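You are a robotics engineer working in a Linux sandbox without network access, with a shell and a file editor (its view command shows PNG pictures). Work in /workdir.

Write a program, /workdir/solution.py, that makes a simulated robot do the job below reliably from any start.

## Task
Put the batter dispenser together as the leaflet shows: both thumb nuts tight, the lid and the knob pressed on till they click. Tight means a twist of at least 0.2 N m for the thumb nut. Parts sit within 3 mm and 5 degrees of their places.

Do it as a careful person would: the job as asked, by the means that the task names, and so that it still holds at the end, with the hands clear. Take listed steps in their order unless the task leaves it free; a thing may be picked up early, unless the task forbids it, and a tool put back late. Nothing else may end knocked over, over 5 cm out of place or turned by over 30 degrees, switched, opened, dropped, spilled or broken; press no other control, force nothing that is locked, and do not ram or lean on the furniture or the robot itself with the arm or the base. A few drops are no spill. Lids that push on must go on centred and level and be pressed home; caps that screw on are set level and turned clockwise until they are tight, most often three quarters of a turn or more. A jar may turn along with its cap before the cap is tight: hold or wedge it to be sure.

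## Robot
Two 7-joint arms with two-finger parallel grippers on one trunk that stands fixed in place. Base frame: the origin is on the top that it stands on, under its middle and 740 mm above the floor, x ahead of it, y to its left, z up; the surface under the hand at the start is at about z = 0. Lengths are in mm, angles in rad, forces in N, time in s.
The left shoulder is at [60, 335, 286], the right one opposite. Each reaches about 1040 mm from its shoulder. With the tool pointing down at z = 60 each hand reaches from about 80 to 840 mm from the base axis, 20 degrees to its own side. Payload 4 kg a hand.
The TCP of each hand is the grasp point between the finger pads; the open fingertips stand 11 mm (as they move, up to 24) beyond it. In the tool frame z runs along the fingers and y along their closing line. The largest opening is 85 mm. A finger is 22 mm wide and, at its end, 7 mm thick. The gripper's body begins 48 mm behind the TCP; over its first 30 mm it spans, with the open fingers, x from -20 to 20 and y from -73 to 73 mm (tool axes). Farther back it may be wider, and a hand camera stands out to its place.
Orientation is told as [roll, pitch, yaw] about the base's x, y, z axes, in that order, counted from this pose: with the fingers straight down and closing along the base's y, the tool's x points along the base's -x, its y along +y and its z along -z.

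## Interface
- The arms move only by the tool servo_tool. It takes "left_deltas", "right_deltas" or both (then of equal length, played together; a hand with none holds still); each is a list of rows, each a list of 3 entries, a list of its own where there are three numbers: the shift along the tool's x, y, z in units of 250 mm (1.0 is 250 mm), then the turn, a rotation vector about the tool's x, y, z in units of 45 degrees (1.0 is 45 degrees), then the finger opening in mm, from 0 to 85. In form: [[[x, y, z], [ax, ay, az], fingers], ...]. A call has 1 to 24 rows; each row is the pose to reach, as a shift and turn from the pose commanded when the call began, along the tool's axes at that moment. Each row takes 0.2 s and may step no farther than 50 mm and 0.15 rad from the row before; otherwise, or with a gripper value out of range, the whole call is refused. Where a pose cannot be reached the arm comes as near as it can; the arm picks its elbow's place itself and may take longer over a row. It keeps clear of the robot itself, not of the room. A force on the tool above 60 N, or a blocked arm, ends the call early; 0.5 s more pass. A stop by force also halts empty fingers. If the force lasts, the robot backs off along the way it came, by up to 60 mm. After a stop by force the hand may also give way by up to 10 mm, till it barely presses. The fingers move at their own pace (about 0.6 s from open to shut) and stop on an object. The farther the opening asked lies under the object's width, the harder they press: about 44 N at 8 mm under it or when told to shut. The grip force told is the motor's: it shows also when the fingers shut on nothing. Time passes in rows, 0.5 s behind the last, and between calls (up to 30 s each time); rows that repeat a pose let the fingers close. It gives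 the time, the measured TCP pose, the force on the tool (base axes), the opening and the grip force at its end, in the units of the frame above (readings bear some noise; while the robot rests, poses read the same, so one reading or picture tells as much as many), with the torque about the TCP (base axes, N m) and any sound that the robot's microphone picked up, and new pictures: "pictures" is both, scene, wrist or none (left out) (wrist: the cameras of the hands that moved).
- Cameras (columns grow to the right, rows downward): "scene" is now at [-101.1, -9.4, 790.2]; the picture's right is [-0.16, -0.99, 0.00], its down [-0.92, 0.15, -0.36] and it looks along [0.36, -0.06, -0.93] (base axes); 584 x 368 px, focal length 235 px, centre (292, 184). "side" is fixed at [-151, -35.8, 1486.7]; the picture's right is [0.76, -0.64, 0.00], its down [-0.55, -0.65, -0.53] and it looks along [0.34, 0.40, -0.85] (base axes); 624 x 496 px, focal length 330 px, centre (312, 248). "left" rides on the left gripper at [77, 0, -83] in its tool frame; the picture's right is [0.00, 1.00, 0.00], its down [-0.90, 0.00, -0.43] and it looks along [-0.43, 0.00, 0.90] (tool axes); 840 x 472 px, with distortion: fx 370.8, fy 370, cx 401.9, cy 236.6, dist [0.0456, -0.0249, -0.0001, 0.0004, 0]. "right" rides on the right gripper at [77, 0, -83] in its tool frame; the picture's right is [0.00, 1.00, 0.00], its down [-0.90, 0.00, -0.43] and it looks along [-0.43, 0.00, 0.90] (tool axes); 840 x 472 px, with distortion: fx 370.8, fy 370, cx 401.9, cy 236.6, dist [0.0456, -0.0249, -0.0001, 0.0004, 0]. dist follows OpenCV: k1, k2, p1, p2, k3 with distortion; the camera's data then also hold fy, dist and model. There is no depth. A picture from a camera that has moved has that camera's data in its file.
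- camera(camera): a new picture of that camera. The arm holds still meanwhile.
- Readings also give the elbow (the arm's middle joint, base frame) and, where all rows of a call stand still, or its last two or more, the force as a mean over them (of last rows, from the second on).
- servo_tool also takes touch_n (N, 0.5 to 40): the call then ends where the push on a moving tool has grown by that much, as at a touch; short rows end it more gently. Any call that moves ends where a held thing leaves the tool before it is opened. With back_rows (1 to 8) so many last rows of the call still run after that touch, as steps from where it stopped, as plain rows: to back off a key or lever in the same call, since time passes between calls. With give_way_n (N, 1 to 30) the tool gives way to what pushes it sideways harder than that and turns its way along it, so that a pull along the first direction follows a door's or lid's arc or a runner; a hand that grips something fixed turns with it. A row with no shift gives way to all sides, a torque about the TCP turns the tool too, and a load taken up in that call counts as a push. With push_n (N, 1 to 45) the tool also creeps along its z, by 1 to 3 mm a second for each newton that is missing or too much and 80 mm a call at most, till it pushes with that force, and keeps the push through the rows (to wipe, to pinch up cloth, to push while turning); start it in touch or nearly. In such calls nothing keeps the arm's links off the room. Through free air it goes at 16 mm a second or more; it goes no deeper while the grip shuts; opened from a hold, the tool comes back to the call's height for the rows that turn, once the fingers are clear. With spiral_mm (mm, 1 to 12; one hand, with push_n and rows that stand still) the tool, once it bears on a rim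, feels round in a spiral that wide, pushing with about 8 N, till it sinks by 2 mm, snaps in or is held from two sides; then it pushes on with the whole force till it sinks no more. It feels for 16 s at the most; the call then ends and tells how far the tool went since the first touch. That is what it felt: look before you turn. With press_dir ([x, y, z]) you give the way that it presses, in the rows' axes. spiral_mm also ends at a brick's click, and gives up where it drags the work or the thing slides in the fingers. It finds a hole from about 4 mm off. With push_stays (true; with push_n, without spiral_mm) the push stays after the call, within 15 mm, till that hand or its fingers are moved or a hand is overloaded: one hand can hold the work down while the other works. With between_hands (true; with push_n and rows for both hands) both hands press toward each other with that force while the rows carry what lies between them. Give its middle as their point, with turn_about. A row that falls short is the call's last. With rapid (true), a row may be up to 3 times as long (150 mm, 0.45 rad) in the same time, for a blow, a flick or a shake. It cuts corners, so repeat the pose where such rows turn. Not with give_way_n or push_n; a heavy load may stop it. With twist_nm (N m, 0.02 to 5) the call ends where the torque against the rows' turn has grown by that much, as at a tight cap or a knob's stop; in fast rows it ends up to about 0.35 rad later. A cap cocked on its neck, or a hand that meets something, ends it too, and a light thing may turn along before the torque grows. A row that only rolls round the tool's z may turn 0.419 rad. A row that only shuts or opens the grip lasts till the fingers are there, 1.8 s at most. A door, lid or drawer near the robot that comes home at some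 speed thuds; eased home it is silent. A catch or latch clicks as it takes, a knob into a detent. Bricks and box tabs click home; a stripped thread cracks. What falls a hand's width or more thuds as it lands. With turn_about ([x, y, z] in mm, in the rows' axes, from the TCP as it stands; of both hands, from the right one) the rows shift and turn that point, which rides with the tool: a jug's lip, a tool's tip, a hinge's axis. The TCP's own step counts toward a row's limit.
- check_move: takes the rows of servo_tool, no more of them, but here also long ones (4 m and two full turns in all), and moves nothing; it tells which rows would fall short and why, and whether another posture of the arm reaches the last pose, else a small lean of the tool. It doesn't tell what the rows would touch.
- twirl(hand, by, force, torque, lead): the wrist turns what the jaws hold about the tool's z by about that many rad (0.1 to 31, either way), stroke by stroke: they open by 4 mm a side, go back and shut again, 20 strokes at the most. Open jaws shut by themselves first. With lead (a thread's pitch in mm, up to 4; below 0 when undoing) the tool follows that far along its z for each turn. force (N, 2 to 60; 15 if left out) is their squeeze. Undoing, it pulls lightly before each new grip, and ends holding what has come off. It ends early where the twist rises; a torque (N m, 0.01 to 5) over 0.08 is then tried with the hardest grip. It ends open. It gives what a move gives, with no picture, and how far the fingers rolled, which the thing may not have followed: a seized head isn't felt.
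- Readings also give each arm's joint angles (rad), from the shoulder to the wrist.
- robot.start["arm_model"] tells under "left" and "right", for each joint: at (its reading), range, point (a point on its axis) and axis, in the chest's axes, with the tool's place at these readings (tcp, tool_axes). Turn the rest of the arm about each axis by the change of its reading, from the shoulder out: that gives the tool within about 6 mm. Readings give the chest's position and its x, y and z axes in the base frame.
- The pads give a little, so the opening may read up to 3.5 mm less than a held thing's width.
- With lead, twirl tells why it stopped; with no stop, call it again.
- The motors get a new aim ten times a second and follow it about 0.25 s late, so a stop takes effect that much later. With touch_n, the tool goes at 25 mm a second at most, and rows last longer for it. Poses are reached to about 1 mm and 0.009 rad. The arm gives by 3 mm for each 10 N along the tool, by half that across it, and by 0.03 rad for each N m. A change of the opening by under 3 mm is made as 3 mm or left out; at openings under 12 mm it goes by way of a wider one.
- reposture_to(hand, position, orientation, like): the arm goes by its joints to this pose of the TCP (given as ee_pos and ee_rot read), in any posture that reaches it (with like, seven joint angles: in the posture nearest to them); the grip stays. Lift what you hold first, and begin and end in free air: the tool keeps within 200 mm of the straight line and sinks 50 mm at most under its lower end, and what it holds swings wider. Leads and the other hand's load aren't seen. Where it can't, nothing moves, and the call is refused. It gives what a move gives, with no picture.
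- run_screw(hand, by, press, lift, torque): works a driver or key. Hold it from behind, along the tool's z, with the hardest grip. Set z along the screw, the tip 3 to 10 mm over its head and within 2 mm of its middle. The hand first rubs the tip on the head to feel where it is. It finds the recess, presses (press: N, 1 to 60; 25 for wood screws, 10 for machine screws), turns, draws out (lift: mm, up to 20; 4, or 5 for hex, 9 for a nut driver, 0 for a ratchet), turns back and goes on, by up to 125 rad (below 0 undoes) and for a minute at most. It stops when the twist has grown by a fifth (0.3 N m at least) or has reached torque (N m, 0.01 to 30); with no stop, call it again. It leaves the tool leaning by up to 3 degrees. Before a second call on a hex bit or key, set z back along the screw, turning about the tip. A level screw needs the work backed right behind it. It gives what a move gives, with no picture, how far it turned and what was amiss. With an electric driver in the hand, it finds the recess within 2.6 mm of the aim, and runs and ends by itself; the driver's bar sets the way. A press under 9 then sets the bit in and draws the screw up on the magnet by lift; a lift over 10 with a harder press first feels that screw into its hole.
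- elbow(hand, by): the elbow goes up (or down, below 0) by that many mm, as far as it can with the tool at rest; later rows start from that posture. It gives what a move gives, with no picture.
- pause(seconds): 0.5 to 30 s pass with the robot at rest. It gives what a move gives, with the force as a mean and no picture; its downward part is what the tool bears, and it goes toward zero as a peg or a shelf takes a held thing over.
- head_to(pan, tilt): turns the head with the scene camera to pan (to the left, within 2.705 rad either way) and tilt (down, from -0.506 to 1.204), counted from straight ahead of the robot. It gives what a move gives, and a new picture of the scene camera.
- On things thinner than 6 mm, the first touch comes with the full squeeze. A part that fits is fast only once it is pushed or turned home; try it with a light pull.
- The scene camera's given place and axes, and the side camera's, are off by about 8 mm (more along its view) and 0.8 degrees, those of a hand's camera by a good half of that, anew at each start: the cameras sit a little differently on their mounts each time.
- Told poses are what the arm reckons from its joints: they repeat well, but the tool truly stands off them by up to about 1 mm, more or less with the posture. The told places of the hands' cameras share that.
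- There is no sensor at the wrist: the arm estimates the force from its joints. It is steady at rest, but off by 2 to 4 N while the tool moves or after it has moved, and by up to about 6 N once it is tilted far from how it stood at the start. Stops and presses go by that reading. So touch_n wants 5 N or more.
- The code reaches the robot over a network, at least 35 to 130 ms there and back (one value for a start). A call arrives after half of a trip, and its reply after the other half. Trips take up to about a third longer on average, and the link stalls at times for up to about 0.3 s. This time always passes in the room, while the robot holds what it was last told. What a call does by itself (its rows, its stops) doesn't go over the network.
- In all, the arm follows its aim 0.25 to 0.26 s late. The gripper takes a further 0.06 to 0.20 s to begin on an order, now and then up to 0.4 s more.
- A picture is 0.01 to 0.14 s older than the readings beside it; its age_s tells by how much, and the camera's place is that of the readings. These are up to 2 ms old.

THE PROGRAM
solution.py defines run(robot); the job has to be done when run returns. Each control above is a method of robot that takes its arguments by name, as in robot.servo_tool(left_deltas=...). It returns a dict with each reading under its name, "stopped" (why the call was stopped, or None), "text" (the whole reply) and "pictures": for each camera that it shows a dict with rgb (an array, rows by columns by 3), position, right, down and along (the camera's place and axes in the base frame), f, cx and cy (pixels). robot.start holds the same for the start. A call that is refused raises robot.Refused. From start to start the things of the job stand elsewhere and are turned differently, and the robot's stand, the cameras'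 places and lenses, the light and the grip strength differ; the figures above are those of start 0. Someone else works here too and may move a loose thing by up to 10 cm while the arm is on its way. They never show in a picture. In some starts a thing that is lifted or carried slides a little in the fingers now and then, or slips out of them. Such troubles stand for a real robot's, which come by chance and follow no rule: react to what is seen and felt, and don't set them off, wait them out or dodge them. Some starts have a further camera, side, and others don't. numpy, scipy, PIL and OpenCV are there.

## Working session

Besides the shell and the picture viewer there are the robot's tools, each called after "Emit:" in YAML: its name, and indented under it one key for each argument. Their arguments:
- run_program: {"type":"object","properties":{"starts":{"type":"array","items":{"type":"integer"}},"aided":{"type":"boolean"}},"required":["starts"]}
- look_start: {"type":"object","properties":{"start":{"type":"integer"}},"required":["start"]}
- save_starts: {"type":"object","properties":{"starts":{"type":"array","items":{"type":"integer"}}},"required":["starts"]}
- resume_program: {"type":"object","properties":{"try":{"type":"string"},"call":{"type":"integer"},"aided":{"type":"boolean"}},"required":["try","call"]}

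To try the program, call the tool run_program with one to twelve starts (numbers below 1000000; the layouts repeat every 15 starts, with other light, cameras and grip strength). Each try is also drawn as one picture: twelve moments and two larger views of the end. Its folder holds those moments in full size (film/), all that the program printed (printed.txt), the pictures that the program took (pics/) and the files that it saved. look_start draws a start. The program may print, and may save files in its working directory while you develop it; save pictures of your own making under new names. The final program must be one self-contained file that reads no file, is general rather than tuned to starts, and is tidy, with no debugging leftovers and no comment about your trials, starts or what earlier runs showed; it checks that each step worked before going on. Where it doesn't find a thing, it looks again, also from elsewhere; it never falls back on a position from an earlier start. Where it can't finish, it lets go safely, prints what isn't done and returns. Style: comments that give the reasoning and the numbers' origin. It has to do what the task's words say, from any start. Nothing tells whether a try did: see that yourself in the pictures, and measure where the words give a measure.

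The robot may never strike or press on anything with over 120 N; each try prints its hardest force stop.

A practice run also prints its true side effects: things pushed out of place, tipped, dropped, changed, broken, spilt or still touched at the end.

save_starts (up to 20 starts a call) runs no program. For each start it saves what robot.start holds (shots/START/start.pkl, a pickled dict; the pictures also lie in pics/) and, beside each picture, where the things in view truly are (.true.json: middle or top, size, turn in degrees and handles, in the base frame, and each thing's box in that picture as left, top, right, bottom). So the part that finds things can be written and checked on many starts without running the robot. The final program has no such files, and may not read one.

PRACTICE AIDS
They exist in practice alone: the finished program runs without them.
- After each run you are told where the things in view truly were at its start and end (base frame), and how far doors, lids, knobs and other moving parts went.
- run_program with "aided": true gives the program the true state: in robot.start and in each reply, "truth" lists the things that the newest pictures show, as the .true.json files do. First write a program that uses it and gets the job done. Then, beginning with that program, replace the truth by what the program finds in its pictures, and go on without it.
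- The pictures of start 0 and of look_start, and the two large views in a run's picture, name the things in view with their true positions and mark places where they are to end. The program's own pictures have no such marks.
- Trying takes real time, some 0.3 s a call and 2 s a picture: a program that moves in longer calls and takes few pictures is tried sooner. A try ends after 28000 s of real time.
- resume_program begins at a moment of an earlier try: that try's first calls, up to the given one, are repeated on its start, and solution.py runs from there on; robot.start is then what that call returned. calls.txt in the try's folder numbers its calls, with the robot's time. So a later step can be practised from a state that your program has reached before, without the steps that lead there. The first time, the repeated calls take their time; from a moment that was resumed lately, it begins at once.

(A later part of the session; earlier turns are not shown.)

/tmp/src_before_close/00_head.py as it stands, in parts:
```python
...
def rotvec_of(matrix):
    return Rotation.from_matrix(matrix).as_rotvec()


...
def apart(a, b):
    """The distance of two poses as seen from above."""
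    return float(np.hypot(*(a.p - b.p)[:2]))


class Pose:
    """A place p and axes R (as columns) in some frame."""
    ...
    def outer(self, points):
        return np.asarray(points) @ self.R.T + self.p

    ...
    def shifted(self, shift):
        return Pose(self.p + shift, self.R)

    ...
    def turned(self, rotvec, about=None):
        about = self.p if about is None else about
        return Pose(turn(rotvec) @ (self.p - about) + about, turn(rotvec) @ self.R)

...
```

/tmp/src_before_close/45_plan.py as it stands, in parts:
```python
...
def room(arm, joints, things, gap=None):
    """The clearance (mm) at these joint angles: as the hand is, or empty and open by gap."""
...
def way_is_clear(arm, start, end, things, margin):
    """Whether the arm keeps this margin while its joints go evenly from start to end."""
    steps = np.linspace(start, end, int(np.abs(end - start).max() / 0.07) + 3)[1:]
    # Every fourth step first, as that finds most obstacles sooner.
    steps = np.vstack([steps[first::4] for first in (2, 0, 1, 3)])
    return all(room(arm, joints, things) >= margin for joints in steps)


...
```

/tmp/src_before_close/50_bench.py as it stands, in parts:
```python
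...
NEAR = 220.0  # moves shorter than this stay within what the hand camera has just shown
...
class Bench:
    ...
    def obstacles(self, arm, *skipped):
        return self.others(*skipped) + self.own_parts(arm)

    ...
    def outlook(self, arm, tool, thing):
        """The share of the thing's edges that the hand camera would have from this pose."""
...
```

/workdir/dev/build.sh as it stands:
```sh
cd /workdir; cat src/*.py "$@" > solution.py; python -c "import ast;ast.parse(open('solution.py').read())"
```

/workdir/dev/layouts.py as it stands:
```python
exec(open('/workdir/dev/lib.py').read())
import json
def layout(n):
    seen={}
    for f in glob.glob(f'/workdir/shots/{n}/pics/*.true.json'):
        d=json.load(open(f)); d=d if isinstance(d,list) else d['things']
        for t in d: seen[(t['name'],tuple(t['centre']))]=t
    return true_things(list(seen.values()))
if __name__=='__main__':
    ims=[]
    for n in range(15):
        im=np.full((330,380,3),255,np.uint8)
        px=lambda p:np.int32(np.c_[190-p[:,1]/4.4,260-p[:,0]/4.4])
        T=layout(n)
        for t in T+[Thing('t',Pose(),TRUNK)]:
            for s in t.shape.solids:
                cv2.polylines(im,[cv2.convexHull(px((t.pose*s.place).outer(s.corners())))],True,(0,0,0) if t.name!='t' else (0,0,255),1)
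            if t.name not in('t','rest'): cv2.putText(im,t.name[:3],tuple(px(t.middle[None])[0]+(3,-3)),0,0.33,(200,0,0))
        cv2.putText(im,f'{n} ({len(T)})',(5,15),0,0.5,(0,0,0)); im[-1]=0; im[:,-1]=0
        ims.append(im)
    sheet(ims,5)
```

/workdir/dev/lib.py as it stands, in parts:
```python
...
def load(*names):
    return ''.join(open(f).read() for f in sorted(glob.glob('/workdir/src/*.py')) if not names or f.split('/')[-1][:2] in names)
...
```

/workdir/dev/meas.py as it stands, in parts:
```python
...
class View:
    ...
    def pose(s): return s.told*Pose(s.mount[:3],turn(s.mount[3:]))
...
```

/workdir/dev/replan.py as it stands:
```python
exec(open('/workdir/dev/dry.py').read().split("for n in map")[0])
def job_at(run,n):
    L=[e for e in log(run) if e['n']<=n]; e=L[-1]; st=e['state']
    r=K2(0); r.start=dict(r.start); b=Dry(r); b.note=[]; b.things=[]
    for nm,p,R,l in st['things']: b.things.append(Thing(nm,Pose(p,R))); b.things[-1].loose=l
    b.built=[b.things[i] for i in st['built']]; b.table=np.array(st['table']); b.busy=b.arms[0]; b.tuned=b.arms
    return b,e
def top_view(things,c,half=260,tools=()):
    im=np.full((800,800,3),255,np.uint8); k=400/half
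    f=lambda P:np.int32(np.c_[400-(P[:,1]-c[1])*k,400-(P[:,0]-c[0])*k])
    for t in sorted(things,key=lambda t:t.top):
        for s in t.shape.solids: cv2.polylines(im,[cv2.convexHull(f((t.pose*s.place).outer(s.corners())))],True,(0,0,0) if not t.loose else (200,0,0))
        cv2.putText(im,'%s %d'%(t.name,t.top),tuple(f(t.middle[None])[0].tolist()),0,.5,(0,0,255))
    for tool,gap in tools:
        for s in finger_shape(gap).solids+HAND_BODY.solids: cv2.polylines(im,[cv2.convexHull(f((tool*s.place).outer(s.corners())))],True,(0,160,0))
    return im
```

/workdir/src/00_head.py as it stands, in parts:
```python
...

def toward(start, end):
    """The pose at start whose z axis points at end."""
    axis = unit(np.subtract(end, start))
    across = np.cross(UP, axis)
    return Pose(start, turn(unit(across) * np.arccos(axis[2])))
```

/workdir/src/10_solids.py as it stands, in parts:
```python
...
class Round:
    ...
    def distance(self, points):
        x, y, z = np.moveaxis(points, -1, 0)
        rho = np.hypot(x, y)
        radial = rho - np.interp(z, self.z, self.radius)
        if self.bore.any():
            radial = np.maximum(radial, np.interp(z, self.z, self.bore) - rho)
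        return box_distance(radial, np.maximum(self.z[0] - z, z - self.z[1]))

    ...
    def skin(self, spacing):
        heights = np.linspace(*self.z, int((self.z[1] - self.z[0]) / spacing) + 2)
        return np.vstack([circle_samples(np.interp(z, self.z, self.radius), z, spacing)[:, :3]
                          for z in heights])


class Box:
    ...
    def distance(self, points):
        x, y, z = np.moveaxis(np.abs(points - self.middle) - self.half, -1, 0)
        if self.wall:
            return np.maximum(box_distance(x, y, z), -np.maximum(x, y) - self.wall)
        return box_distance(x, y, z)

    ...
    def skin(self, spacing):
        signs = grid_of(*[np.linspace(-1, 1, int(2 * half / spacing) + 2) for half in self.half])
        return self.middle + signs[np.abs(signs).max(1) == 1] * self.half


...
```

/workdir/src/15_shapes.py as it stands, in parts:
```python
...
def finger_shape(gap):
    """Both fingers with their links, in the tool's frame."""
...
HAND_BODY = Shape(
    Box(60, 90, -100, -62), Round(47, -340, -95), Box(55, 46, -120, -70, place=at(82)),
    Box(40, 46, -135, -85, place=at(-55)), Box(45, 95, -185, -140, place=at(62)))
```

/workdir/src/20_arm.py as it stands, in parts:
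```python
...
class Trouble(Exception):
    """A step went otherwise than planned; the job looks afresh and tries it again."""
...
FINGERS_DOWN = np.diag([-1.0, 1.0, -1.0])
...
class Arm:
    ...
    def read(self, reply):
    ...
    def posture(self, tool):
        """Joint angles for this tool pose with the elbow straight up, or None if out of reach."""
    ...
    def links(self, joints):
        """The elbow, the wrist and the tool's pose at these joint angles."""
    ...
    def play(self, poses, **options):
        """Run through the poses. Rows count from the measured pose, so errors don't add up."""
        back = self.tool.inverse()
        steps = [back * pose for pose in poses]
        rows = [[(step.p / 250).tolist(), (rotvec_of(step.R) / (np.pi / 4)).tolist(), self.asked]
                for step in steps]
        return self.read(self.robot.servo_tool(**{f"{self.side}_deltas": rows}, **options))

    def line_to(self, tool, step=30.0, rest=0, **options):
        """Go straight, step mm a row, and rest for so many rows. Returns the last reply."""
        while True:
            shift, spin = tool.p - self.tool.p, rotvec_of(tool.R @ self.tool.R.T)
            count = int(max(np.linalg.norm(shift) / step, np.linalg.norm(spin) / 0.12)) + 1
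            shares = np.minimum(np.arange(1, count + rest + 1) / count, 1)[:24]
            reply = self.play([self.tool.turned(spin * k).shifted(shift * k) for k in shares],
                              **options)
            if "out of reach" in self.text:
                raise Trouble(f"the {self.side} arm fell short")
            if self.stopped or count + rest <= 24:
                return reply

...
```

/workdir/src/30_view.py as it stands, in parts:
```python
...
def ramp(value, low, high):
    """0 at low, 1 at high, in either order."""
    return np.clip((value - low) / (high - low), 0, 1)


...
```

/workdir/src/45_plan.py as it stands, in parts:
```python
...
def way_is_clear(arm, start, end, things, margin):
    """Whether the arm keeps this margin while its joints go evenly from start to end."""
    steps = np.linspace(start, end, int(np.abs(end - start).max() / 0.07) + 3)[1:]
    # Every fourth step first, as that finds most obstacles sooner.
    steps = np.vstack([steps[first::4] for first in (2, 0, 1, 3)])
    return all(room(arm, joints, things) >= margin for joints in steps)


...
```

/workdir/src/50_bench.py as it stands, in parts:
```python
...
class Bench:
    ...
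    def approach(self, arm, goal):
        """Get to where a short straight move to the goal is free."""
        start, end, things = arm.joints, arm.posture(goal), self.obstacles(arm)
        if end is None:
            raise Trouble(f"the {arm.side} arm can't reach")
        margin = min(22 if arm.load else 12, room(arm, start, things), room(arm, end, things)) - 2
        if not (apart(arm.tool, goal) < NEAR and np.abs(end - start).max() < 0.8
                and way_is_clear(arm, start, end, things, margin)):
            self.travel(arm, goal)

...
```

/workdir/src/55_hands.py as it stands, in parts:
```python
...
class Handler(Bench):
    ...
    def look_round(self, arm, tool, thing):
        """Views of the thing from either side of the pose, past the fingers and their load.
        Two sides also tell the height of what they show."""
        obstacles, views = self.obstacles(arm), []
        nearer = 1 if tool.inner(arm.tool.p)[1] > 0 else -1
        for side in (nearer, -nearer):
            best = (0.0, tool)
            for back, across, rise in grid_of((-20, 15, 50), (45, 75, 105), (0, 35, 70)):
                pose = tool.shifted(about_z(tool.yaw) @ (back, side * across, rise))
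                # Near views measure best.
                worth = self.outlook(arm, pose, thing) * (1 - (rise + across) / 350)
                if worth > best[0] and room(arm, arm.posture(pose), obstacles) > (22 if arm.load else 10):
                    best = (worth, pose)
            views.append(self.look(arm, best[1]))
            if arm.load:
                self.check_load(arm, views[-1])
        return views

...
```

```bash
cd /workdir; cat > /tmp/a.py <<'E'
exec(open('/workdir/dev/replan.py').read())
b,e=job_at('048_start111',405)
arm=b.arms[0]; arm.load=None
for t in b.things: print(t.name,t.pose.p,round(t.top))
T=[l for l in open('/workdir/runs/048_start111/trace.txt')]
import ast,re
def row(n):
    l=[x for x in T if x.startswith(f'{n} ')][0]; a=[np.array(ast.literal_eval(x)) for x in re.findall(r'\[[^\]]*\]',l)]
    return Pose(a[0],Rotation.from_euler('xyz',a[1]).as_matrix()@FINGERS_DOWN),a[2]
arm.gap=30
for n in (405,406,407):
    (p0,j0),(p1,j1)=row(n),row(n+1)
    print(n,'joint',[round(room(arm,j,b.obstacles(arm))) for j in np.linspace(j0,j1,12)])
    sp=rotvec_of(p1.R@p0.R.T)
    print(n,'line ',[round(room(arm,arm.posture(p0.turned(sp*k).shifted((p1.p-p0.p)*k)),b.obstacles(arm))) for k in np.linspace(0,1,12)])
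E
python3 /tmp/a.py; grep -n -i "thud" runs/048_start111/diag.txt | head
```

```text
rest [369.49 435.61   0.  ] 14
stand [331.85 165.7    0.  ] 95
leaflet [252.09 528.39   0.  ] 265
block [ 251.72 -120.06    0.  ] 30
hopper [331.5  165.17 104.  ] 204
lid [169.51 -45.42   0.  ] 33
bridge [332.   165.81  78.  ] 86
strainer [332.05 165.2  154.  ] 182
tray [330.81 166.4   15.7 ] 34
grid [330.57 164.69  19.7 ] 48
nozzle [331.82 166.54  60.  ] 120
ring [331.43 165.73  96.  ] 104
knob [614.47 352.45   0.  ] 28
nut [390.11 222.78  86.  ] 104
nut [271.24 108.91  86.  ] 104
rod [331.5  165.17 106.  ] 250
spring [356.6    6.58   0.  ] 32
405 joint [40, 34, 26, 23, 20, 10, 23, 32, 34, 25, 18, 29]
405 line  [40, 35, 26, 22, 3, 3, 8, 20, 20, 14, 13, 28]
406 joint [29, 32, 36, 40, 40, 40, 40, 40, 40, 40, 40, 40]
406 line  [28, 31, 35, 39, 40, 40, 40, 40, 40, 40, 40, 40]
407 joint [40, 40, 40, 40, 40, 40, 39, 37, 36, 34, 33, 32]
407 line  [40, 40, 40, 40, 40, 40, 39, 38, 37, 35, 34, 33]
161:   [407] NOTE heard: thud | z 103.7 F [0.4, -1.1, 0.9] M [0.11, 0.13, -0.19] gap 30.9
163:   [408] NOTE heard: thud | z 87.8 F [8.6, -16.6, 20.2] M [1.09, 0.11, -0.41] gap 30.4
170:   [417] NOTE heard: thud, thud | z 370.5 F [0.0, -1.2, -0.4] M [0.16, -0.02, -0.13] gap 39.3
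```

```bash
cd /workdir; python3 -c "
import cv2,numpy as np
ims=[cv2.imread(f'runs/048_start111/pics/{n}_left.png') for n in (405,406)]
cv2.imwrite('pics/m.png',np.vstack(ims))"; ls runs/048_start111/pics | grep -E '^(39|40|41).*png' | tr '\n' ' '
```

```text
391_left.png 392_left.png 393_left.png 405_left.png 406_left.png 410_left.png 418_left.png 419_left.png 
```

View /workdir/pics/m.png

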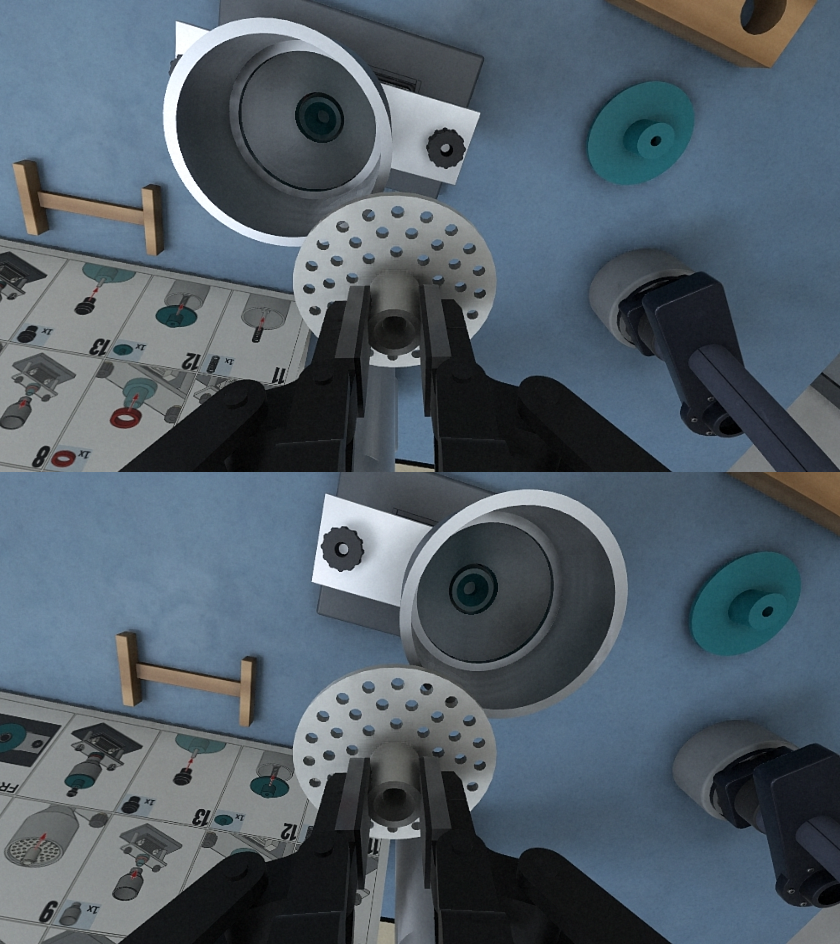

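```bash
cd /workdir; cat >> /tmp/a.py <<'E'
(p0,j0),(p1,j1)=row(405),row(406); sp=rotvec_of(p1.R@p0.R.T)
for k in np.linspace(0.15,1,24):
    tool=p0.turned(sp*k).shifted((p1.p-p0.p)*k); s=''
    for nm,P in(('fing',finger_shape(30).skin(3)),('body',HAND_BODY.skin(4))):
        for t in b.things:
            if t.name in('hopper','rod'):
                d=t.distance(tool.outer(P)); i=d.argmin(); s+=f' | {nm}-{t.name} {d[i]:.0f} {np.round(P[i])}'
    print(round(k,2),np.round(tool.p),s)
E
python3 /tmp/a.py | tail -24; sed -n 150,166p runs/048_start111/diag.txt | cut -c1-250; python3 - <<'E'
import json,glob
for f in sorted(glob.glob('/workdir/runs/048_start111/pics/*_left.json')):
    d=json.load(open(f)); n=int(f.split('/')[-1][:3])
    if 425<n<480: print(n,d['position'])
E
```

```text
0.15 [286. 133. 274.]  | fing-hopper 46 [  8. -15.  24.] | fing-rod 29 [ 11. -22.  24.] | body-hopper 132 [ 30. -14. -62.] | body-rod 86 [ 22. -45. -62.]
0.19 [291. 128. 267.]  | fing-hopper 39 [ 11. -15.  24.] | fing-rod 25 [ 11. -29.   5.] | body-hopper 125 [ 30. -18. -62.] | body-rod 79 [ 15. -45. -62.]
0.22 [296. 123. 260.]  | fing-hopper 31 [ 11. -15.  24.] | fing-rod 24 [  6. -29.   5.] | body-hopper 117 [ 30. -22. -62.] | body-rod 72 [  8. -45. -62.]
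0.26 [301. 118. 252.]  | fing-hopper 24 [ 11. -17.  24.] | fing-rod 23 [  0. -36. -12.] | body-hopper 110 [ 30. -29. -62.] | body-rod 65 [  0. -45. -62.]
0.3 [306. 114. 245.]  | fing-hopper 17 [ 11. -22.  24.] | fing-rod 19 [ -8. -41. -19.] | body-hopper 103 [ 30. -45. -62.] | body-rod 57 [ -8. -45. -62.]
0.33 [311. 109. 237.]  | fing-hopper 9 [  8. -22.  24.] | fing-rod 15 [-14. -45. -23.] | body-hopper 95 [ 26. -45. -62.] | body-rod 50 [-15. -45. -62.]
0.37 [316. 104. 230.]  | fing-hopper 2 [  0. -22.  24.] | fing-rod 13 [-14. -49. -27.] | body-hopper 88 [ 19. -45. -62.] | body-rod 43 [-22. -45. -62.]
0.41 [321. 100. 222.]  | fing-hopper -2 [-11. -22.  21.] | fing-rod 17 [-14. -49. -27.] | body-hopper 80 [ 11. -45. -62.] | body-rod 36 [-30. -45. -62.]
0.45 [326.  95. 215.]  | fing-hopper 2 [-11. -22.  12.] | fing-rod 23 [-14. -51. -36.] | body-hopper 73 [  4. -45. -62.] | body-rod 30 [-30. -45. -62.]
0.48 [332.  90. 207.]  | fing-hopper 2 [-11. -29.   5.] | fing-rod 29 [-14. -53. -41.] | body-hopper 65 [ -4. -45. -62.] | body-rod 27 [-30. -45. -62.]
0.52 [337.  85. 200.]  | fing-hopper 6 [-14. -30.  -6.] | fing-rod 36 [-14. -56. -46.] | body-hopper 58 [-11. -45. -62.] | body-rod 28 [-30. -45. -62.]
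0.56 [342.  81. 192.]  | fing-hopper 8 [-14. -38. -15.] | fing-rod 44 [-14. -59. -54.] | body-hopper 50 [-19. -45. -62.] | body-rod 32 [-30. -45. -62.]
0.59 [347.  76. 185.]  | fing-hopper 13 [-19. -30. -19.] | fing-rod 51 [-14. -59. -54.] | body-hopper 43 [-26. -45. -62.] | body-rod 37 [-30. -45. -62.]
0.63 [352.  71. 177.]  | fing-hopper 19 [-14. -49. -27.] | fing-rod 56 [-19. -30. -19.] | body-hopper 36 [-30. -45. -62.] | body-rod 36 [-75. -23. -85.]
0.67 [357.  67. 170.]  | fing-hopper 26 [-14. -51. -36.] | fing-rod 62 [-19. -30. -19.] | body-hopper 30 [-30. -45. -62.] | body-rod 35 [-75. -23. -85.]
0.7 [362.  62. 163.]  | fing-hopper 33 [-19. -30. -19.] | fing-rod 69 [-19. -30. -19.] | body-hopper 27 [-30. -45. -62.] | body-rod 35 [-75. -23. -85.]
0.74 [367.  57. 155.]  | fing-hopper 40 [-19. -30. -19.] | fing-rod 76 [-19. -29. -25.] | body-hopper 29 [-30. -45. -62.] | body-rod 38 [-75. -23. -85.]
0.78 [372.  52. 148.]  | fing-hopper 47 [-19. -30. -19.] | fing-rod 83 [-19. -28. -30.] | body-hopper 29 [-75. -23. -85.] | body-rod 42 [-75. -23. -85.]
0.82 [377.  48. 140.]  | fing-hopper 54 [-19. -30. -19.] | fing-rod 90 [-19. -26. -39.] | body-hopper 22 [-75. -23. -85.] | body-rod 47 [-75. -23. -85.]
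0.85 [382.  43. 133.]  | fing-hopper 61 [-19. -30. -19.] | fing-rod 98 [-19. -25. -47.] | body-hopper 18 [-75. -23. -85.] | body-rod 52 [-75. -23. -85.]
0.89 [388.  38. 125.]  | fing-hopper 68 [-19. -29. -22.] | fing-rod 105 [-19. -24. -53.] | body-hopper 18 [-75. -23. -85.] | body-rod 58 [-75. -23. -85.]
0.93 [393.  34. 118.]  | fing-hopper 76 [-19. -28. -28.] | fing-rod 112 [-19. -22. -61.] | body-hopper 23 [-75. -23. -85.] | body-rod 61 [-75. -23. -85.]
0.96 [398.  29. 110.]  | fing-hopper 83 [-19. -27. -36.] | fing-rod 119 [-19. -21. -67.] | body-hopper 29 [-75. -23. -93.] | body-rod 66 [-75. -23. -85.]
1.0 [403.  24. 103.]  | fing-hopper 90 [-19. -25. -44.] | fing-rod 126 [-19. -19. -75.] | body-hopper 36 [ -75.  -23. -100.] | body-rod 72 [-75. -23. -85.]
   [378] take rod x1 sup 0.78 moved [-0.3 -0.3  0.1] [0. 0. 0.] at [286.2 -92.9   0.5]  err [ 0.2 -0.9  0.5]
   [378] confirm rod x3 sup 0.72/0.73 moved [-0.2 -0.1 -0. ] [0. 0. 0.] at [286.3 -92.6   0.3]  err [ 0.3 -0.6  0.3]
   [383] took rod left lean 0 gap 6.7
   [389] check_load rod x1 sup 0.75/0.76 moved [-0.4  0.  -0.7] [-0.   0.2 -0. ] at [326.4 116.2 228.3]  err [ 0.   0.2 -0.7]
   [390] check_load rod x1 sup 0.70/0.62 moved [-0.2  0.1  0.1] [0.  0.1 0. ] at [341.2 211.3 228.3]  err [ 0.3 -0.5  0.3]
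   [390] sight_base hopper x2 sup 0.83 moved [ 0.1 -0.1  0.1] [0. 0. 0.] at [331.5 165.2 104.1]  err [ 0.5 -0.8  0.1]
   [393] check_load rod x1 sup 0.68/0.69 moved [-0.1 -0.1  0.1] [-0.1  0.1  0. ] at [332.2 165.3 187.2]  err [ 0.2 -0.6  0.2]
   [393] sight_base hopper x3 sup 0.84 moved [ 0.  -0.1  0.2] [0. 0. 0.] at [331.5 165.2 104.2]  err [ 0.5 -0.8  0.2]
   [400] set in, over seat by [ 0.   0.4 -0.4]
   [404] confirm rod x2 sup 0.66/0.65 moved [-0.3  0.3  0.3] [0. 0. 0.] at [331.2 165.4 106.3]  err [ 0.2 -0.6  0.3]
== step 10 spring call 404 t 1090 real 690
   [407] NOTE heard: thud | z 103.7 F [0.4, -1.1, 0.9] M [0.11, 0.13, -0.19] gap 30.9
   [407] confirm spring x2 sup 0.66/0.68 moved [0.9 0.7 0.5] [0. 0. 0.] at [357.5   7.3   0.5]  err [-40.5 387.3 635.5] truetilt 160
   [408] NOTE heard: thud | z 87.8 F [8.6, -16.6, 20.2] M [1.09, 0.11, -0.41] gap 30.4
   [408] take spring x1 sup 0.24 moved [ 1.6  0.1 -0.6] [0. 0. 0.] at [359.2   7.4  -0.1]  err [-231.8  541.4  748.9] truetilt 90
   [408] take raised Trouble: the spring has just been moved
== step 10 spring call 410 t 1100 real 705
433 [390.5, 75.9, 448.0]
434 [406.7, 171.6, 447.2]
437 [397.5, 125.7, 405.8]
448 [375.7, 189.3, 386.8]
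449 [330.3, 111.3, 387.5]
451 [456.0, -31.9, 185.7]
452 [391.8, -94.8, 186.8]
453 [414.7, -60.5, 171.9]
457 [455.6, -27.4, 184.4]
458 [392.9, -94.0, 185.5]
463 [544.1, 123.5, 452.9]
466 [199.7, -179.2, 452.7]
469 [343.8, -91.5, 184.0]
470 [413.5, -32.8, 184.6]
474 [373.6, 35.5, 244.7]
475 [282.9, 72.8, 245.5]
```

```bash
cd /workdir; python3 - <<'E'
import re
def sub(f,a,b):
    s=open(f).read(); assert s.count(a)==1,(f,a,s.count(a)); open(f,'w').write(s.replace(a,b))
import glob
F={f.split('/')[-1][:2]:f for f in glob.glob('src/*.py')}
sub(F['00'],'''def toward(start, end):''','''def straight(start, end, step):
    """Poses on the straight way from start to end, at most step mm and 0.12 rad apart."""
    shift, spin = end.p - start.p, rotvec_of(end.R @ start.R.T)
    count = int(max(np.linalg.norm(shift) / step, np.linalg.norm(spin) / 0.12)) + 1
    return [start.turned(spin * share).shifted(shift * share)
            for share in np.arange(1, count + 1) / count]


def toward(start, end):''')
sub(F['20'],'''            shift, spin = tool.p - self.tool.p, rotvec_of(tool.R @ self.tool.R.T)
            count = int(max(np.linalg.norm(shift) / step, np.linalg.norm(spin) / 0.12)) + 1
            shares = np.minimum(np.arange(1, count + rest + 1) / count, 1)[:24]
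            reply = self.play([self.tool.turned(spin * k).shifted(shift * k) for k in shares],
                              **options)
            if "out of reach" in self.text:
                raise Trouble(f"the {self.side} arm fell short")
            if self.stopped or count + rest <= 24:
''','''            poses = straight(self.tool, tool, step) + [tool] * rest
            reply = self.play(poses[:24], **options)
            if "out of reach" in self.text:
                raise Trouble(f"the {self.side} arm fell short")
            if self.stopped or len(poses) <= 24:
''')
sub(F['45'],'''    steps = np.linspace(start, end, int(np.abs(end - start).max() / 0.07) + 3)[1:]
''','''    # The steps are short enough that nothing thin is passed between two of them.
    length = np.linalg.norm(arm.links(end)[2].p - arm.links(start)[2].p)
    count = max(np.abs(end - start).max() / 0.07, length / max(margin + 5, 12))
    steps = np.linspace(start, end, int(count) + 3)[1:]
''')
sub(F['50'],'''        margin = min(22 if arm.load else 12, room(arm, start, things), room(arm, end, things)) - 2
        if not (apart(arm.tool, goal) < NEAR and np.abs(end - start).max() < 0.8
                and way_is_clear(arm, start, end, things, margin)):
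''','''        margin = min(24, room(arm, start, things), room(arm, end, things)) - 3
        if not (apart(arm.tool, goal) < NEAR and np.abs(end - start).max() < 0.8
                and all(room(arm, arm.posture(tool), things) >= margin
                        for tool in straight(arm.tool, goal, 10))):
''')
sub(F['55'],'''                # Near views measure best.
                worth = self.outlook(arm, pose, thing) * (1 - (rise + across) / 350)
                if worth > best[0] and room(arm, arm.posture(pose), obstacles) > (22 if arm.load else 10):
                    best = (worth, pose)
''','''                # Near views measure best, but tight spots are worth only half as much.
                worth = self.outlook(arm, pose, thing) * (1 - (rise + across) / 350)
                clear = room(arm, arm.posture(pose), obstacles) if worth > best[0] else 0
                worth *= 1 - 0.5 * ramp(clear, 25, 10)
                if worth > best[0] and clear > (22 if arm.load else 10):
                    best = (worth, pose)
''')
E
grep -n "def ramp" -A5 src/*; cat dev/dry.sh; sed -n 1,200p dev/dry.py
```

```text
src/30_view.py:9:def ramp(value, low, high):
src/30_view.py-10-    """0 at low, 1 at high, in either order."""
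src/30_view.py-11-    return np.clip((value - low) / (high - low), 0, 1)
src/30_view.py-12-
src/30_view.py-13-
src/30_view.py-14-def colour_layers(rgb):
cd /workdir; (OMP_NUM_THREADS=1 python dev/dry.py 0 1 2 3 4 5 6 7 > /tmp/a.txt 2>&1 & OMP_NUM_THREADS=1 python dev/dry.py 8 9 10 11 12 13 14 > /tmp/b.txt 2>&1; wait); cat /tmp/a.txt /tmp/b.txt | cut -c1-330
exec(open('/workdir/dev/lib.py').read()); exec(open('/workdir/dev/kin.py').read())
src=open('/workdir/dev/layouts.py').read().split('\n',1)[1].split("if __name__")[0]; exec(src)
View=lambda *a:None
def full_layout(n):
    T=layout(n); N=[t.name for t in T]; g=lambda k:T[N.index(k)]
    if 'rest' not in N: T.append(Thing('rest',g('bridge').pose.raised(-14)))
    if 'block' not in N: T.append(Thing('block',g('rod').pose*at(-45)))
    if 'leaflet' not in N: T.append(Thing('leaflet',at(172,52,0,np.radians(89))))
    if 'spring' not in N: T.append(Thing('spring',g('block').pose*at(-30,-80)))
    return T
class Dry(Job):
    def confirm(s,*a): pass
    def check_load(s,a,v): pass
    def sight_base(s,a,v): return s.named(a.base)[0].pose
    def tighten(s,a,b): s.let_go(b)
    def press(s,a): pass
    def carry_over(s,arm):
        p=arm.load.pose; super().carry_over(arm); s.note.append('%s%d/%d'%('^' if apart(p,arm.load.pose)>1 else '_',arm.load.bottom,apart(arm.load.pose,s.named('stand')[0].pose)))
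    def take(s,part,plan):
        s.note.append('%s:%s%s'%(part.name[:3],plan.arm.side[0],round(np.degrees(np.pi-plan.hold.tilt)) or '')); s.robot.width=GRIPS[part.name].width
        return super().take(part,plan)
    def let_go(s,a): s.robot.width=0; super().let_go(a)
def fit(*a,**k): return 1
def calibrate(*a): pass
class K2(Kin):
    width=0
    def servo_tool(s,**kw):
        d=super().servo_tool(**kw); k='left' if 'left_deltas' in kw else 'right'
        if not s.d[k+'_finger_gap']>s.width: d[k+'_finger_gap']=s.d[k+'_finger_gap']=s.width
        d[k+'_grip_force']=s.d[k+'_grip_force']=40
        return d
for n in map(int,sys.argv[1:]):
    r=K2(n); b=Dry(r); b.note=[]; t=time.time()
    table_outline=lambda v:disc(np.array([380,0.]),600)
    b.open_up(); b.things=full_layout(n); b.busy=b.arms[0]
    for st in STEPS:
        try: b.do(st)
        except Trouble as e:
            b.note.append('FAIL %s %s'%(st.part,e)); break
    print(n,' '.join(b.note),r.swings,round(r.path),'%.0fs'%(time.time()-t),flush=True)
```

```bash
cd /workdir; time sh dev/dry.sh; sh dev/build.sh; wc -l solution.py; python3 -m pyflakes solution.py 2>&1 | head
```

```text
0 tra:l ^68/231 gri:l ^62/184 bri:l _47/257 nut:l ^35/165 nut:l ^35/127 noz:r ^31/124 rin:r32 ^32/141 hop:r ^32/152 str:l ^122/141 rod:l ^74/118 spr:l ^31/158 lid:l20 ^61/141 kno:l ^32/172 88 26242 26s
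1 tra:l _38/178 gri:l ^42/203 bri:l ^77/263 nut:l _112/106 nut:l11 nut:l ^35/130 noz:l11 ^31/179 rin:l32 ^61/168 hop:r ^31/164 str:l ^32/235 rod:l ^74/128 spr:l _32/181 lid:l20 ^31/258 kno:l ^31/168 88 26530 28s
2 tra:l _38/235 gri:l _32/192 bri:l ^47/218 nut:l _35/172 nut:l ^35/164 noz:l ^32/128 rin:l32 ^31/128 hop:l _32/215 str:l20 str:l ^31/144 rod:l ^74/113 spr:l ^31/138 lid:l20 ^31/191 kno:l11 ^31/204 83 23466 29s
3 tra:l ^68/182 gri:l ^32/182 bri:l ^77/237 nut:l _35/155 nut:l5 nut:l ^35/115 noz:l11 ^62/177 rin:l32 ^32/181 hop:l ^31/155 str:l ^61/175 rod:l ^75/107 spr:l ^32/136 lid:r20 ^31/198 kno:l ^31/138 108 28378 30s
4 tra:l _38/204 gri:l ^31/199 bri:l _47/307 nut:l _35/132 nut:l ^35/120 noz:l ^32/124 rin:l32 ^31/250 hop:l _32/228 str:l ^62/212 rod:l ^75/103 spr:l ^31/173 lid:l ^32/191 kno:l _32/192 87 22856 24s
5 tra:l _38/195 gri:l ^32/199 bri:l _47/302 nut:l ^35/120 nut:l ^35/165 noz:l ^31/120 rin:l32 ^31/130 hop:r ^31/162 str:l ^61/164 rod:l ^74/124 spr:l ^32/164 lid:l ^62/164 kno:l ^32/187 95 26210 25s
6 tra:l _38/216 gri:l ^31/198 bri:l _42/268 nut:l _35/124 nut:l ^95/145 noz:l20 ^62/130 rin:l32 ^31/153 hop:r _32/212 str:l ^62/146 rod:l ^75/118 spr:l _32/161 lid:l ^31/181 kno:l ^32/176 92 26649 28s
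7 tra:l _38/151 gri:l ^31/167 bri:l ^47/258 nut:r _35/169 nut:l ^35/116 noz:l ^32/165 rin:l32 ^91/127 hop:l ^32/141 str:l ^32/185 rod:l ^75/115 spr:l ^31/133 lid:r ^32/179 kno:l20 ^31/183 98 28591 24s
8 tra:l _38/212 gri:l ^32/233 bri:l _47/321 nut:l ^35/159 nut:l _35/170 noz:l32 ^91/134 rin:l32 _32/145 hop:r ^32/142 str:l ^62/159 rod:l ^74/103 spr:l5 ^108/131 lid:l ^32/196 kno:l ^32/165 87 24760 26s
9 tra:l _38/212 gri:l5 ^31/212 bri:l _47/263 nut:l _35/161 nut:l ^65/122 noz:l ^31/159 rin:l32 ^31/131 hop:l ^61/144 str:l ^61/176 rod:l ^75/109 spr:l _31/189 lid:l11 ^31/250 kno:l ^31/195 76 21541 24s
10 tra:l _38/166 gri:l ^32/168 bri:l _47/290 nut:r ^34/145 nut:r ^34/130 noz:r ^62/130 rin:r32 ^62/130 hop:r ^32/184 str:r ^32/187 rod:r ^74/110 spr:r ^31/162 lid:r ^31/190 kno:r5 _31/150 90 24390 22s
11 tra:l _38/204 gri:l ^61/246 bri:l _47/288 nut:l _35/170 nut:l ^35/163 noz:l _32/130 rin:l32 ^31/193 hop:l _32/247 str:l ^31/172 rod:l ^74/143 spr:l11 ^31/130 lid:r _32/204 kno:l ^32/147 95 25123 25s
12 tra:r11 ^65/202 gri:l _32/182 bri:l ^47/272 nut:l _112/125 nut:l ^34/117 noz:l ^31/193 rin:l32 ^32/164 hop:l _32/228 str:l ^61/190 rod:l ^75/106 spr:l ^31/143 lid:r ^31/187 kno:l ^32/129 97 28002 25s
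13 tra:l _38/170 gri:l ^61/204 bri:l _47/227 nut:l ^35/127 nut:l ^34/150 noz:l _32/167 rin:l32 ^92/127 hop:r ^32/157 str:l ^61/157 rod:l ^74/125 spr:l _32/162 lid:l20 ^91/185 kno:l20 ^151/114 87 25113 26s
14 tra:l _38/187 gri:l ^32/207 bri:l _47/274 nut:l ^35/113 nut:l _112/138 noz:l ^61/134 rin:l32 ^31/166 hop:l ^31/184 str:l ^32/156 rod:l ^75/144 spr:l20 ^61/218 lid:l _32/181 kno:l5 ^32/163 81 22195 26s
2131 solution.py
python3.13: No module named pyflakes
real	3m32.539s
user	6m18.224s
sys	0m5.447s
```

Emit:
run_program:
  starts: [117,118,119,120,121,126]

```text
start 117: the program ran to its end; ended at 1197 s after 501 calls; force stops 0; side effects: none; picture: runs/049_start117/film.png
truly, at the start (base frame, mm): dispenser stand middle [433.0, 101.0, 48.0], turned -34.0 degrees; drip tray middle [257.0, 294.0, 9.0], turned 66.0 degrees; drip grid middle [596.0, 182.0, 14.0], turned -17.0 degrees; bridge plate middle [607.0, 410.0, 18.0], turned 36.0 degrees; nozzle middle [294.0, -197.0, 30.0], turned 70.0 degrees; seal ring middle [758.0, 323.0, 4.0], turned -87.0 degrees; hopper middle [215.0, 31.0, 50.0], turned 127.0 degrees; strainer middle [66.0, -115.0, 14.0], turned 171.0 degrees; valve rod middle [316.0, -55.0, 72.0], turned 47.0 degrees; spring middle [374.0, -128.0, 16.0], turned -28.0 degrees; thumb nut middle [320.0, 47.0, 9.0], turned 120.0 degrees; thumb nut middle [476.0, 293.0, 9.0], turned 124.0 degrees; hopper lid middle [147.0, 160.0, 17.0], turned 145.0 degrees; lift knob middle [631.0, 311.0, 14.0], turned -160.0 degrees; leaflet middle [426.0, 539.0, 133.0], turned 47.0 degrees; drying block middle [285.0, -89.0, 15.0], turned 47.0 degrees
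truly, at the end (base frame, mm): dispenser stand middle [433.0, 101.0, 48.0], turned -34.0 degrees; drip tray middle [434.0, 101.0, 25.0], turned -34.0 degrees; drip grid middle [433.0, 101.0, 34.0], turned -34.0 degrees; bridge plate middle [434.0, 101.0, 82.0], turned -34.0 degrees; nozzle middle [434.0, 101.0, 90.0], turned 96.0 degrees; seal ring middle [434.0, 102.0, 100.0], turned -113.0 degrees; hopper middle [434.0, 101.0, 154.0], turned 157.0 degrees; thumb nut middle [501.0, 55.0, 95.0], turned 95.0 degrees; thumb nut middle [365.0, 146.0, 95.0], turned 57.0 degrees; hopper lid middle [434.0, 101.0, 213.0], turned 64.0 degrees; lift knob middle [434.0, 101.0, 252.0], turned 178.0 degrees; leaflet middle [426.0, 539.0, 133.0], turned 47.0 degrees
The dispenser is put together.

start 118: the program ran to its end; ended at 1460 s after 620 calls; force stops 0; side effects: none; picture: runs/049_start118/film.png
truly, at the start (base frame, mm): dispenser stand middle [408.0, 198.0, 48.0], turned 130.0 degrees; drip tray middle [567.0, 260.0, 9.0], turned 46.0 degrees; drip grid middle [709.0, 383.0, 14.0], turned -141.0 degrees; bridge plate middle [521.0, 396.0, 18.0], turned 56.0 degrees; nozzle middle [401.0, 31.0, 30.0], turned 155.0 degrees; seal ring middle [675.0, 264.0, 4.0], turned 148.0 degrees; hopper middle [168.0, 213.0, 50.0], turned 48.0 degrees; strainer middle [193.0, -133.0, 14.0], turned 120.0 degrees; valve rod middle [365.0, -50.0, 72.0], turned 18.0 degrees; spring middle [295.0, 81.0, 16.0], turned 11.0 degrees; thumb nut middle [614.0, 188.0, 9.0], turned 93.0 degrees; thumb nut middle [623.0, 66.0, 9.0], turned 87.0 degrees; hopper lid middle [137.0, 28.0, 17.0], turned 54.0 degrees; lift knob middle [840.0, 372.0, 14.0], turned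 -14.0 degrees; leaflet middle [317.0, 467.0, 133.0], turned 38.0 degrees; wooden rest middle [521.0, 396.0, 7.0], turned 56.0 degrees
truly, at the end (base frame, mm): dispenser stand middle [408.0, 197.0, 48.0], turned 130.0 degrees; drip tray middle [409.0, 197.0, 25.0], turned -50.0 degrees; drip grid middle [409.0, 198.0, 34.0], turned 130.0 degrees; bridge plate middle [408.0, 197.0, 82.0], turned -50.0 degrees; nozzle middle [409.0, 198.0, 90.0], turned -164.0 degrees; seal ring middle [409.0, 198.0, 100.0], turned 148.0 degrees; hopper middle [408.0, 198.0, 154.0], turned 34.0 degrees; strainer middle [408.0, 198.0, 168.0], turned 178.0 degrees; valve rod middle [408.0, 198.0, 178.0], turned 56.0 degrees; spring middle [409.0, 198.0, 203.0], turned 37.0 degrees; thumb nut middle [461.0, 135.0, 95.0], turned 82.0 degrees; thumb nut middle [355.0, 260.0, 95.0], turned 108.0 degrees; hopper lid middle [408.0, 198.0, 213.0], turned 81.0 degrees; lift knob middle [408.0, 198.0, 252.0], turned -34.0 degrees; leaflet middle [317.0, 467.0, 133.0], turned 38.0 degrees
The dispenser is put together.

start 119: the program ran to its end; ended at 1243 s after 505 calls; force stops 0; side effects: none; picture: runs/049_start119/film.png
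truly, at the start (base frame, mm): dispenser stand middle [389.0, 177.0, 48.0], turned 45.0 degrees; drip tray middle [576.0, 189.0, 9.0], turned 64.0 degrees; drip grid middle [676.0, 365.0, 14.0], turned 47.0 degrees; bridge plate middle [551.0, 398.0, 18.0], turned 38.0 degrees; nozzle middle [69.0, -101.0, 30.0], turned -20.0 degrees; seal ring middle [732.0, 235.0, 4.0], turned -111.0 degrees; hopper middle [165.0, 101.0, 50.0], turned -63.0 degrees; strainer middle [153.0, -173.0, 14.0], turned 157.0 degrees; valve rod middle [299.0, -16.0, 72.0], turned 51.0 degrees; thumb nut middle [297.0, 73.0, 9.0], turned 32.0 degrees; thumb nut middle [576.0, 65.0, 9.0], turned -55.0 degrees; hopper lid middle [446.0, 5.0, 17.0], turned -27.0 degrees; lift knob middle [794.0, 362.0, 14.0], turned 159.0 degrees; leaflet middle [389.0, 502.0, 133.0], turned 42.0 degrees; wooden rest middle [551.0, 398.0, 7.0], turned 38.0 degrees; drying block middle [271.0, -51.0, 15.0], turned 51.0 degrees
truly, at the end (base frame, mm): dispenser stand middle [389.0, 177.0, 48.0], turned 45.0 degrees; drip tray middle [389.0, 177.0, 25.0], turned -135.0 degrees; drip grid middle [389.0, 177.0, 34.0], turned 45.0 degrees; bridge plate middle [390.0, 177.0, 82.0], turned 45.0 degrees; nozzle middle [390.0, 178.0, 90.0], turned 40.0 degrees; seal ring middle [390.0, 177.0, 100.0], turned -110.0 degrees; hopper middle [389.0, 177.0, 154.0], turned -77.0 degrees; strainer middle [389.0, 178.0, 168.0], turned -176.0 degrees; thumb nut middle [331.0, 119.0, 95.0], turned 115.0 degrees; hopper lid middle [389.0, 177.0, 213.0], turned -37.0 degrees; lift knob middle [389.0, 178.0, 252.0], turned 69.0 degrees; leaflet middle [389.0, 502.0, 133.0], turned 42.0 degrees
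The dispenser is put together.

start 120: the program ran to its end; ended at 1231 s after 528 calls; force stops 0; side effects: none; picture: runs/049_start120/film.png
truly, at the start (base frame, mm): dispenser stand middle [369.0, 147.0, 48.0], turned 42.0 degrees; drip tray middle [727.0, 371.0, 9.0], turned -114.0 degrees; drip grid middle [605.0, 223.0, 14.0], turned 43.0 degrees; bridge plate middle [529.0, 349.0, 18.0], turned 45.0 degrees; nozzle middle [230.0, 303.0, 30.0], turned 110.0 degrees; seal ring middle [603.0, 124.0, 4.0], turned -65.0 degrees; hopper middle [143.0, 106.0, 50.0], turned -136.0 degrees; strainer middle [234.0, -229.0, 14.0], turned 128.0 degrees; valve rod middle [340.0, -74.0, 72.0], turned 35.0 degrees; spring middle [212.0, -76.0, 16.0], turned -22.0 degrees; thumb nut middle [555.0, 273.0, 9.0], turned 77.0 degrees; thumb nut middle [534.0, 59.0, 9.0], turned 36.0 degrees; hopper lid middle [80.0, -95.0, 17.0], turned 161.0 degrees; lift knob middle [704.0, 186.0, 14.0], turned 11.0 degrees; leaflet middle [442.0, 547.0, 133.0], turned 44.0 degrees; wooden rest middle [529.0, 349.0, 7.0], turned 45.0 degrees
truly, at the end (base frame, mm): dispenser stand middle [369.0, 147.0, 48.0], turned 42.0 degrees; drip tray middle [369.0, 146.0, 25.0], turned -138.0 degrees; drip grid middle [368.0, 147.0, 34.0], turned 42.0 degrees; bridge plate middle [370.0, 147.0, 82.0], turned 42.0 degrees; nozzle middle [370.0, 148.0, 90.0], turned -133.0 degrees; seal ring middle [371.0, 148.0, 100.0], turned -38.0 degrees; hopper middle [370.0, 147.0, 154.0], turned -145.0 degrees; strainer middle [370.0, 148.0, 168.0], turned 173.0 degrees; valve rod middle [370.0, 148.0, 178.0], turned 57.0 degrees; spring middle [371.0, 147.0, 203.0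], turned 20.0 degrees; thumb nut middle [431.0, 201.0, 95.0], turned 35.0 degrees; thumb nut middle [308.0, 92.0, 95.0], turned -1.0 degrees; hopper lid middle [370.0, 147.0, 213.0], turned 165.0 degrees; lift knob middle [370.0, 147.0, 252.0], turned -8.0 degrees; leaflet middle [442.0, 547.0, 133.0], turned 44.0 degrees
The dispenser is put together.

start 121: the program ran to its end; ended at 1249 s after 523 calls; force stops 0; side effects: none; picture: runs/049_start121/film.png
truly, at the start (base frame, mm): dispenser stand middle [427.0, 160.0, 48.0], turned -137.0 degrees; drip tray middle [557.0, 283.0, 9.0], turned 43.0 degrees; drip grid middle [718.0, 328.0, 14.0], turned -29.0 degrees; bridge plate middle [580.0, 444.0, 18.0], turned 55.0 degrees; nozzle middle [165.0, -260.0, 30.0], turned -119.0 degrees; seal ring middle [780.0, 457.0, 4.0], turned -173.0 degrees; hopper middle [178.0, 255.0, 50.0], turned -179.0 degrees; strainer middle [200.0, -137.0, 14.0], turned -163.0 degrees; valve rod middle [401.0, -83.0, 72.0], turned 49.0 degrees; spring middle [288.0, 43.0, 16.0], turned 50.0 degrees; thumb nut middle [819.0, 324.0, 9.0], turned 118.0 degrees; thumb nut middle [513.0, 97.0, 9.0], turned -9.0 degrees; hopper lid middle [131.0, 38.0, 17.0], turned -61.0 degrees; lift knob middle [654.0, 393.0, 14.0], turned 79.0 degrees; leaflet middle [381.0, 531.0, 133.0], turned 54.0 degrees; wooden rest middle [580.0, 444.0, 7.0], turned 55.0 degrees
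truly, at the end (base frame, mm): dispenser stand middle [427.0, 161.0, 48.0], turned -137.0 degrees; drip tray middle [427.0, 161.0, 25.0], turned 43.0 degrees; drip grid middle [427.0, 162.0, 34.0], turned -137.0 degrees; bridge plate middle [428.0, 161.0, 82.0], turned 43.0 degrees; nozzle middle [427.0, 161.0, 90.0], turned -121.0 degrees; seal ring middle [427.0, 160.0, 100.0], turned 160.0 degrees; hopper middle [427.0, 161.0, 154.0], turned 169.0 degrees; strainer middle [426.0, 161.0, 168.0], turned -118.0 degrees; valve rod middle [426.0, 161.0, 178.0], turned 73.0 degrees; spring middle [426.0, 161.0, 203.0], turned 64.0 degrees; thumb nut middle [367.0, 105.0, 95.0], turned 63.0 degrees; thumb nut middle [487.0, 216.0, 95.0], turned -18.0 degrees; hopper lid middle [427.0, 161.0, 213.0], turned -123.0 degrees; lift knob middle [426.0, 161.0, 252.0], turned 61.0 degrees; leaflet middle [381.0, 531.0, 133.0], turned 54.0 degrees
The dispenser is put together.

start 126: the program ran to its end; ended at 1273 s after 535 calls; force stops 0; side effects: none; picture: runs/049_start126/film.png
truly, at the start (base frame, mm): dispenser stand middle [330.0, 166.0, 48.0], turned 44.0 degrees; drip tray middle [493.0, 307.0, 9.0], turned 67.0 degrees; drip grid middle [718.0, 361.0, 14.0], turned 40.0 degrees; bridge plate middle [370.0, 432.0, 18.0], turned 47.0 degrees; nozzle middle [-36.0, -106.0, 30.0], turned -10.0 degrees; seal ring middle [544.0, 151.0, 4.0], turned 104.0 degrees; hopper middle [118.0, 156.0, 50.0], turned 64.0 degrees; strainer middle [49.0, -198.0, 14.0], turned 74.0 degrees; valve rod middle [286.0, -92.0, 72.0], turned 39.0 degrees; spring middle [357.0, 8.0, 16.0], turned 1.0 degrees; thumb nut middle [440.0, 108.0, 9.0],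 turned -3.0 degrees; thumb nut middle [511.0, 467.0, 9.0], turned 142.0 degrees; hopper lid middle [169.0, -46.0, 17.0], turned -44.0 degrees; lift knob middle [614.0, 353.0, 14.0], turned -45.0 degrees; leaflet middle [251.0, 529.0, 133.0], turned 45.0 degrees; wooden rest middle [370.0, 432.0, 7.0], turned 47.0 degrees
truly, at the end (base frame, mm): dispenser stand middle [330.0, 166.0, 48.0], turned 44.0 degrees; drip tray middle [330.0, 166.0, 25.0], turned 44.0 degrees; drip grid middle [329.0, 166.0, 34.0], turned 44.0 degrees; bridge plate middle [330.0, 166.0, 82.0], turned 44.0 degrees; nozzle middle [331.0, 166.0, 90.0], turned -111.0 degrees; seal ring middle [331.0, 166.0, 100.0], turned 91.0 degrees; hopper middle [331.0, 166.0, 154.0], turned 51.0 degrees; strainer middle [332.0, 166.0, 168.0], turned -128.0 degrees; thumb nut middle [389.0, 223.0, 95.0], turned -14.0 degrees; thumb nut middle [271.0, 109.0, 95.0], turned 57.0 degrees; hopper lid middle [331.0, 166.0, 213.0], turned 66.0 degrees; lift knob middle [331.0, 166.0, 252.0], turned -77.0 degrees; leaflet middle [251.0, 529.0, 133.0], turned 45.0 degrees
nozzle: it left the fingers; trying again
The dispenser is put together.
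```

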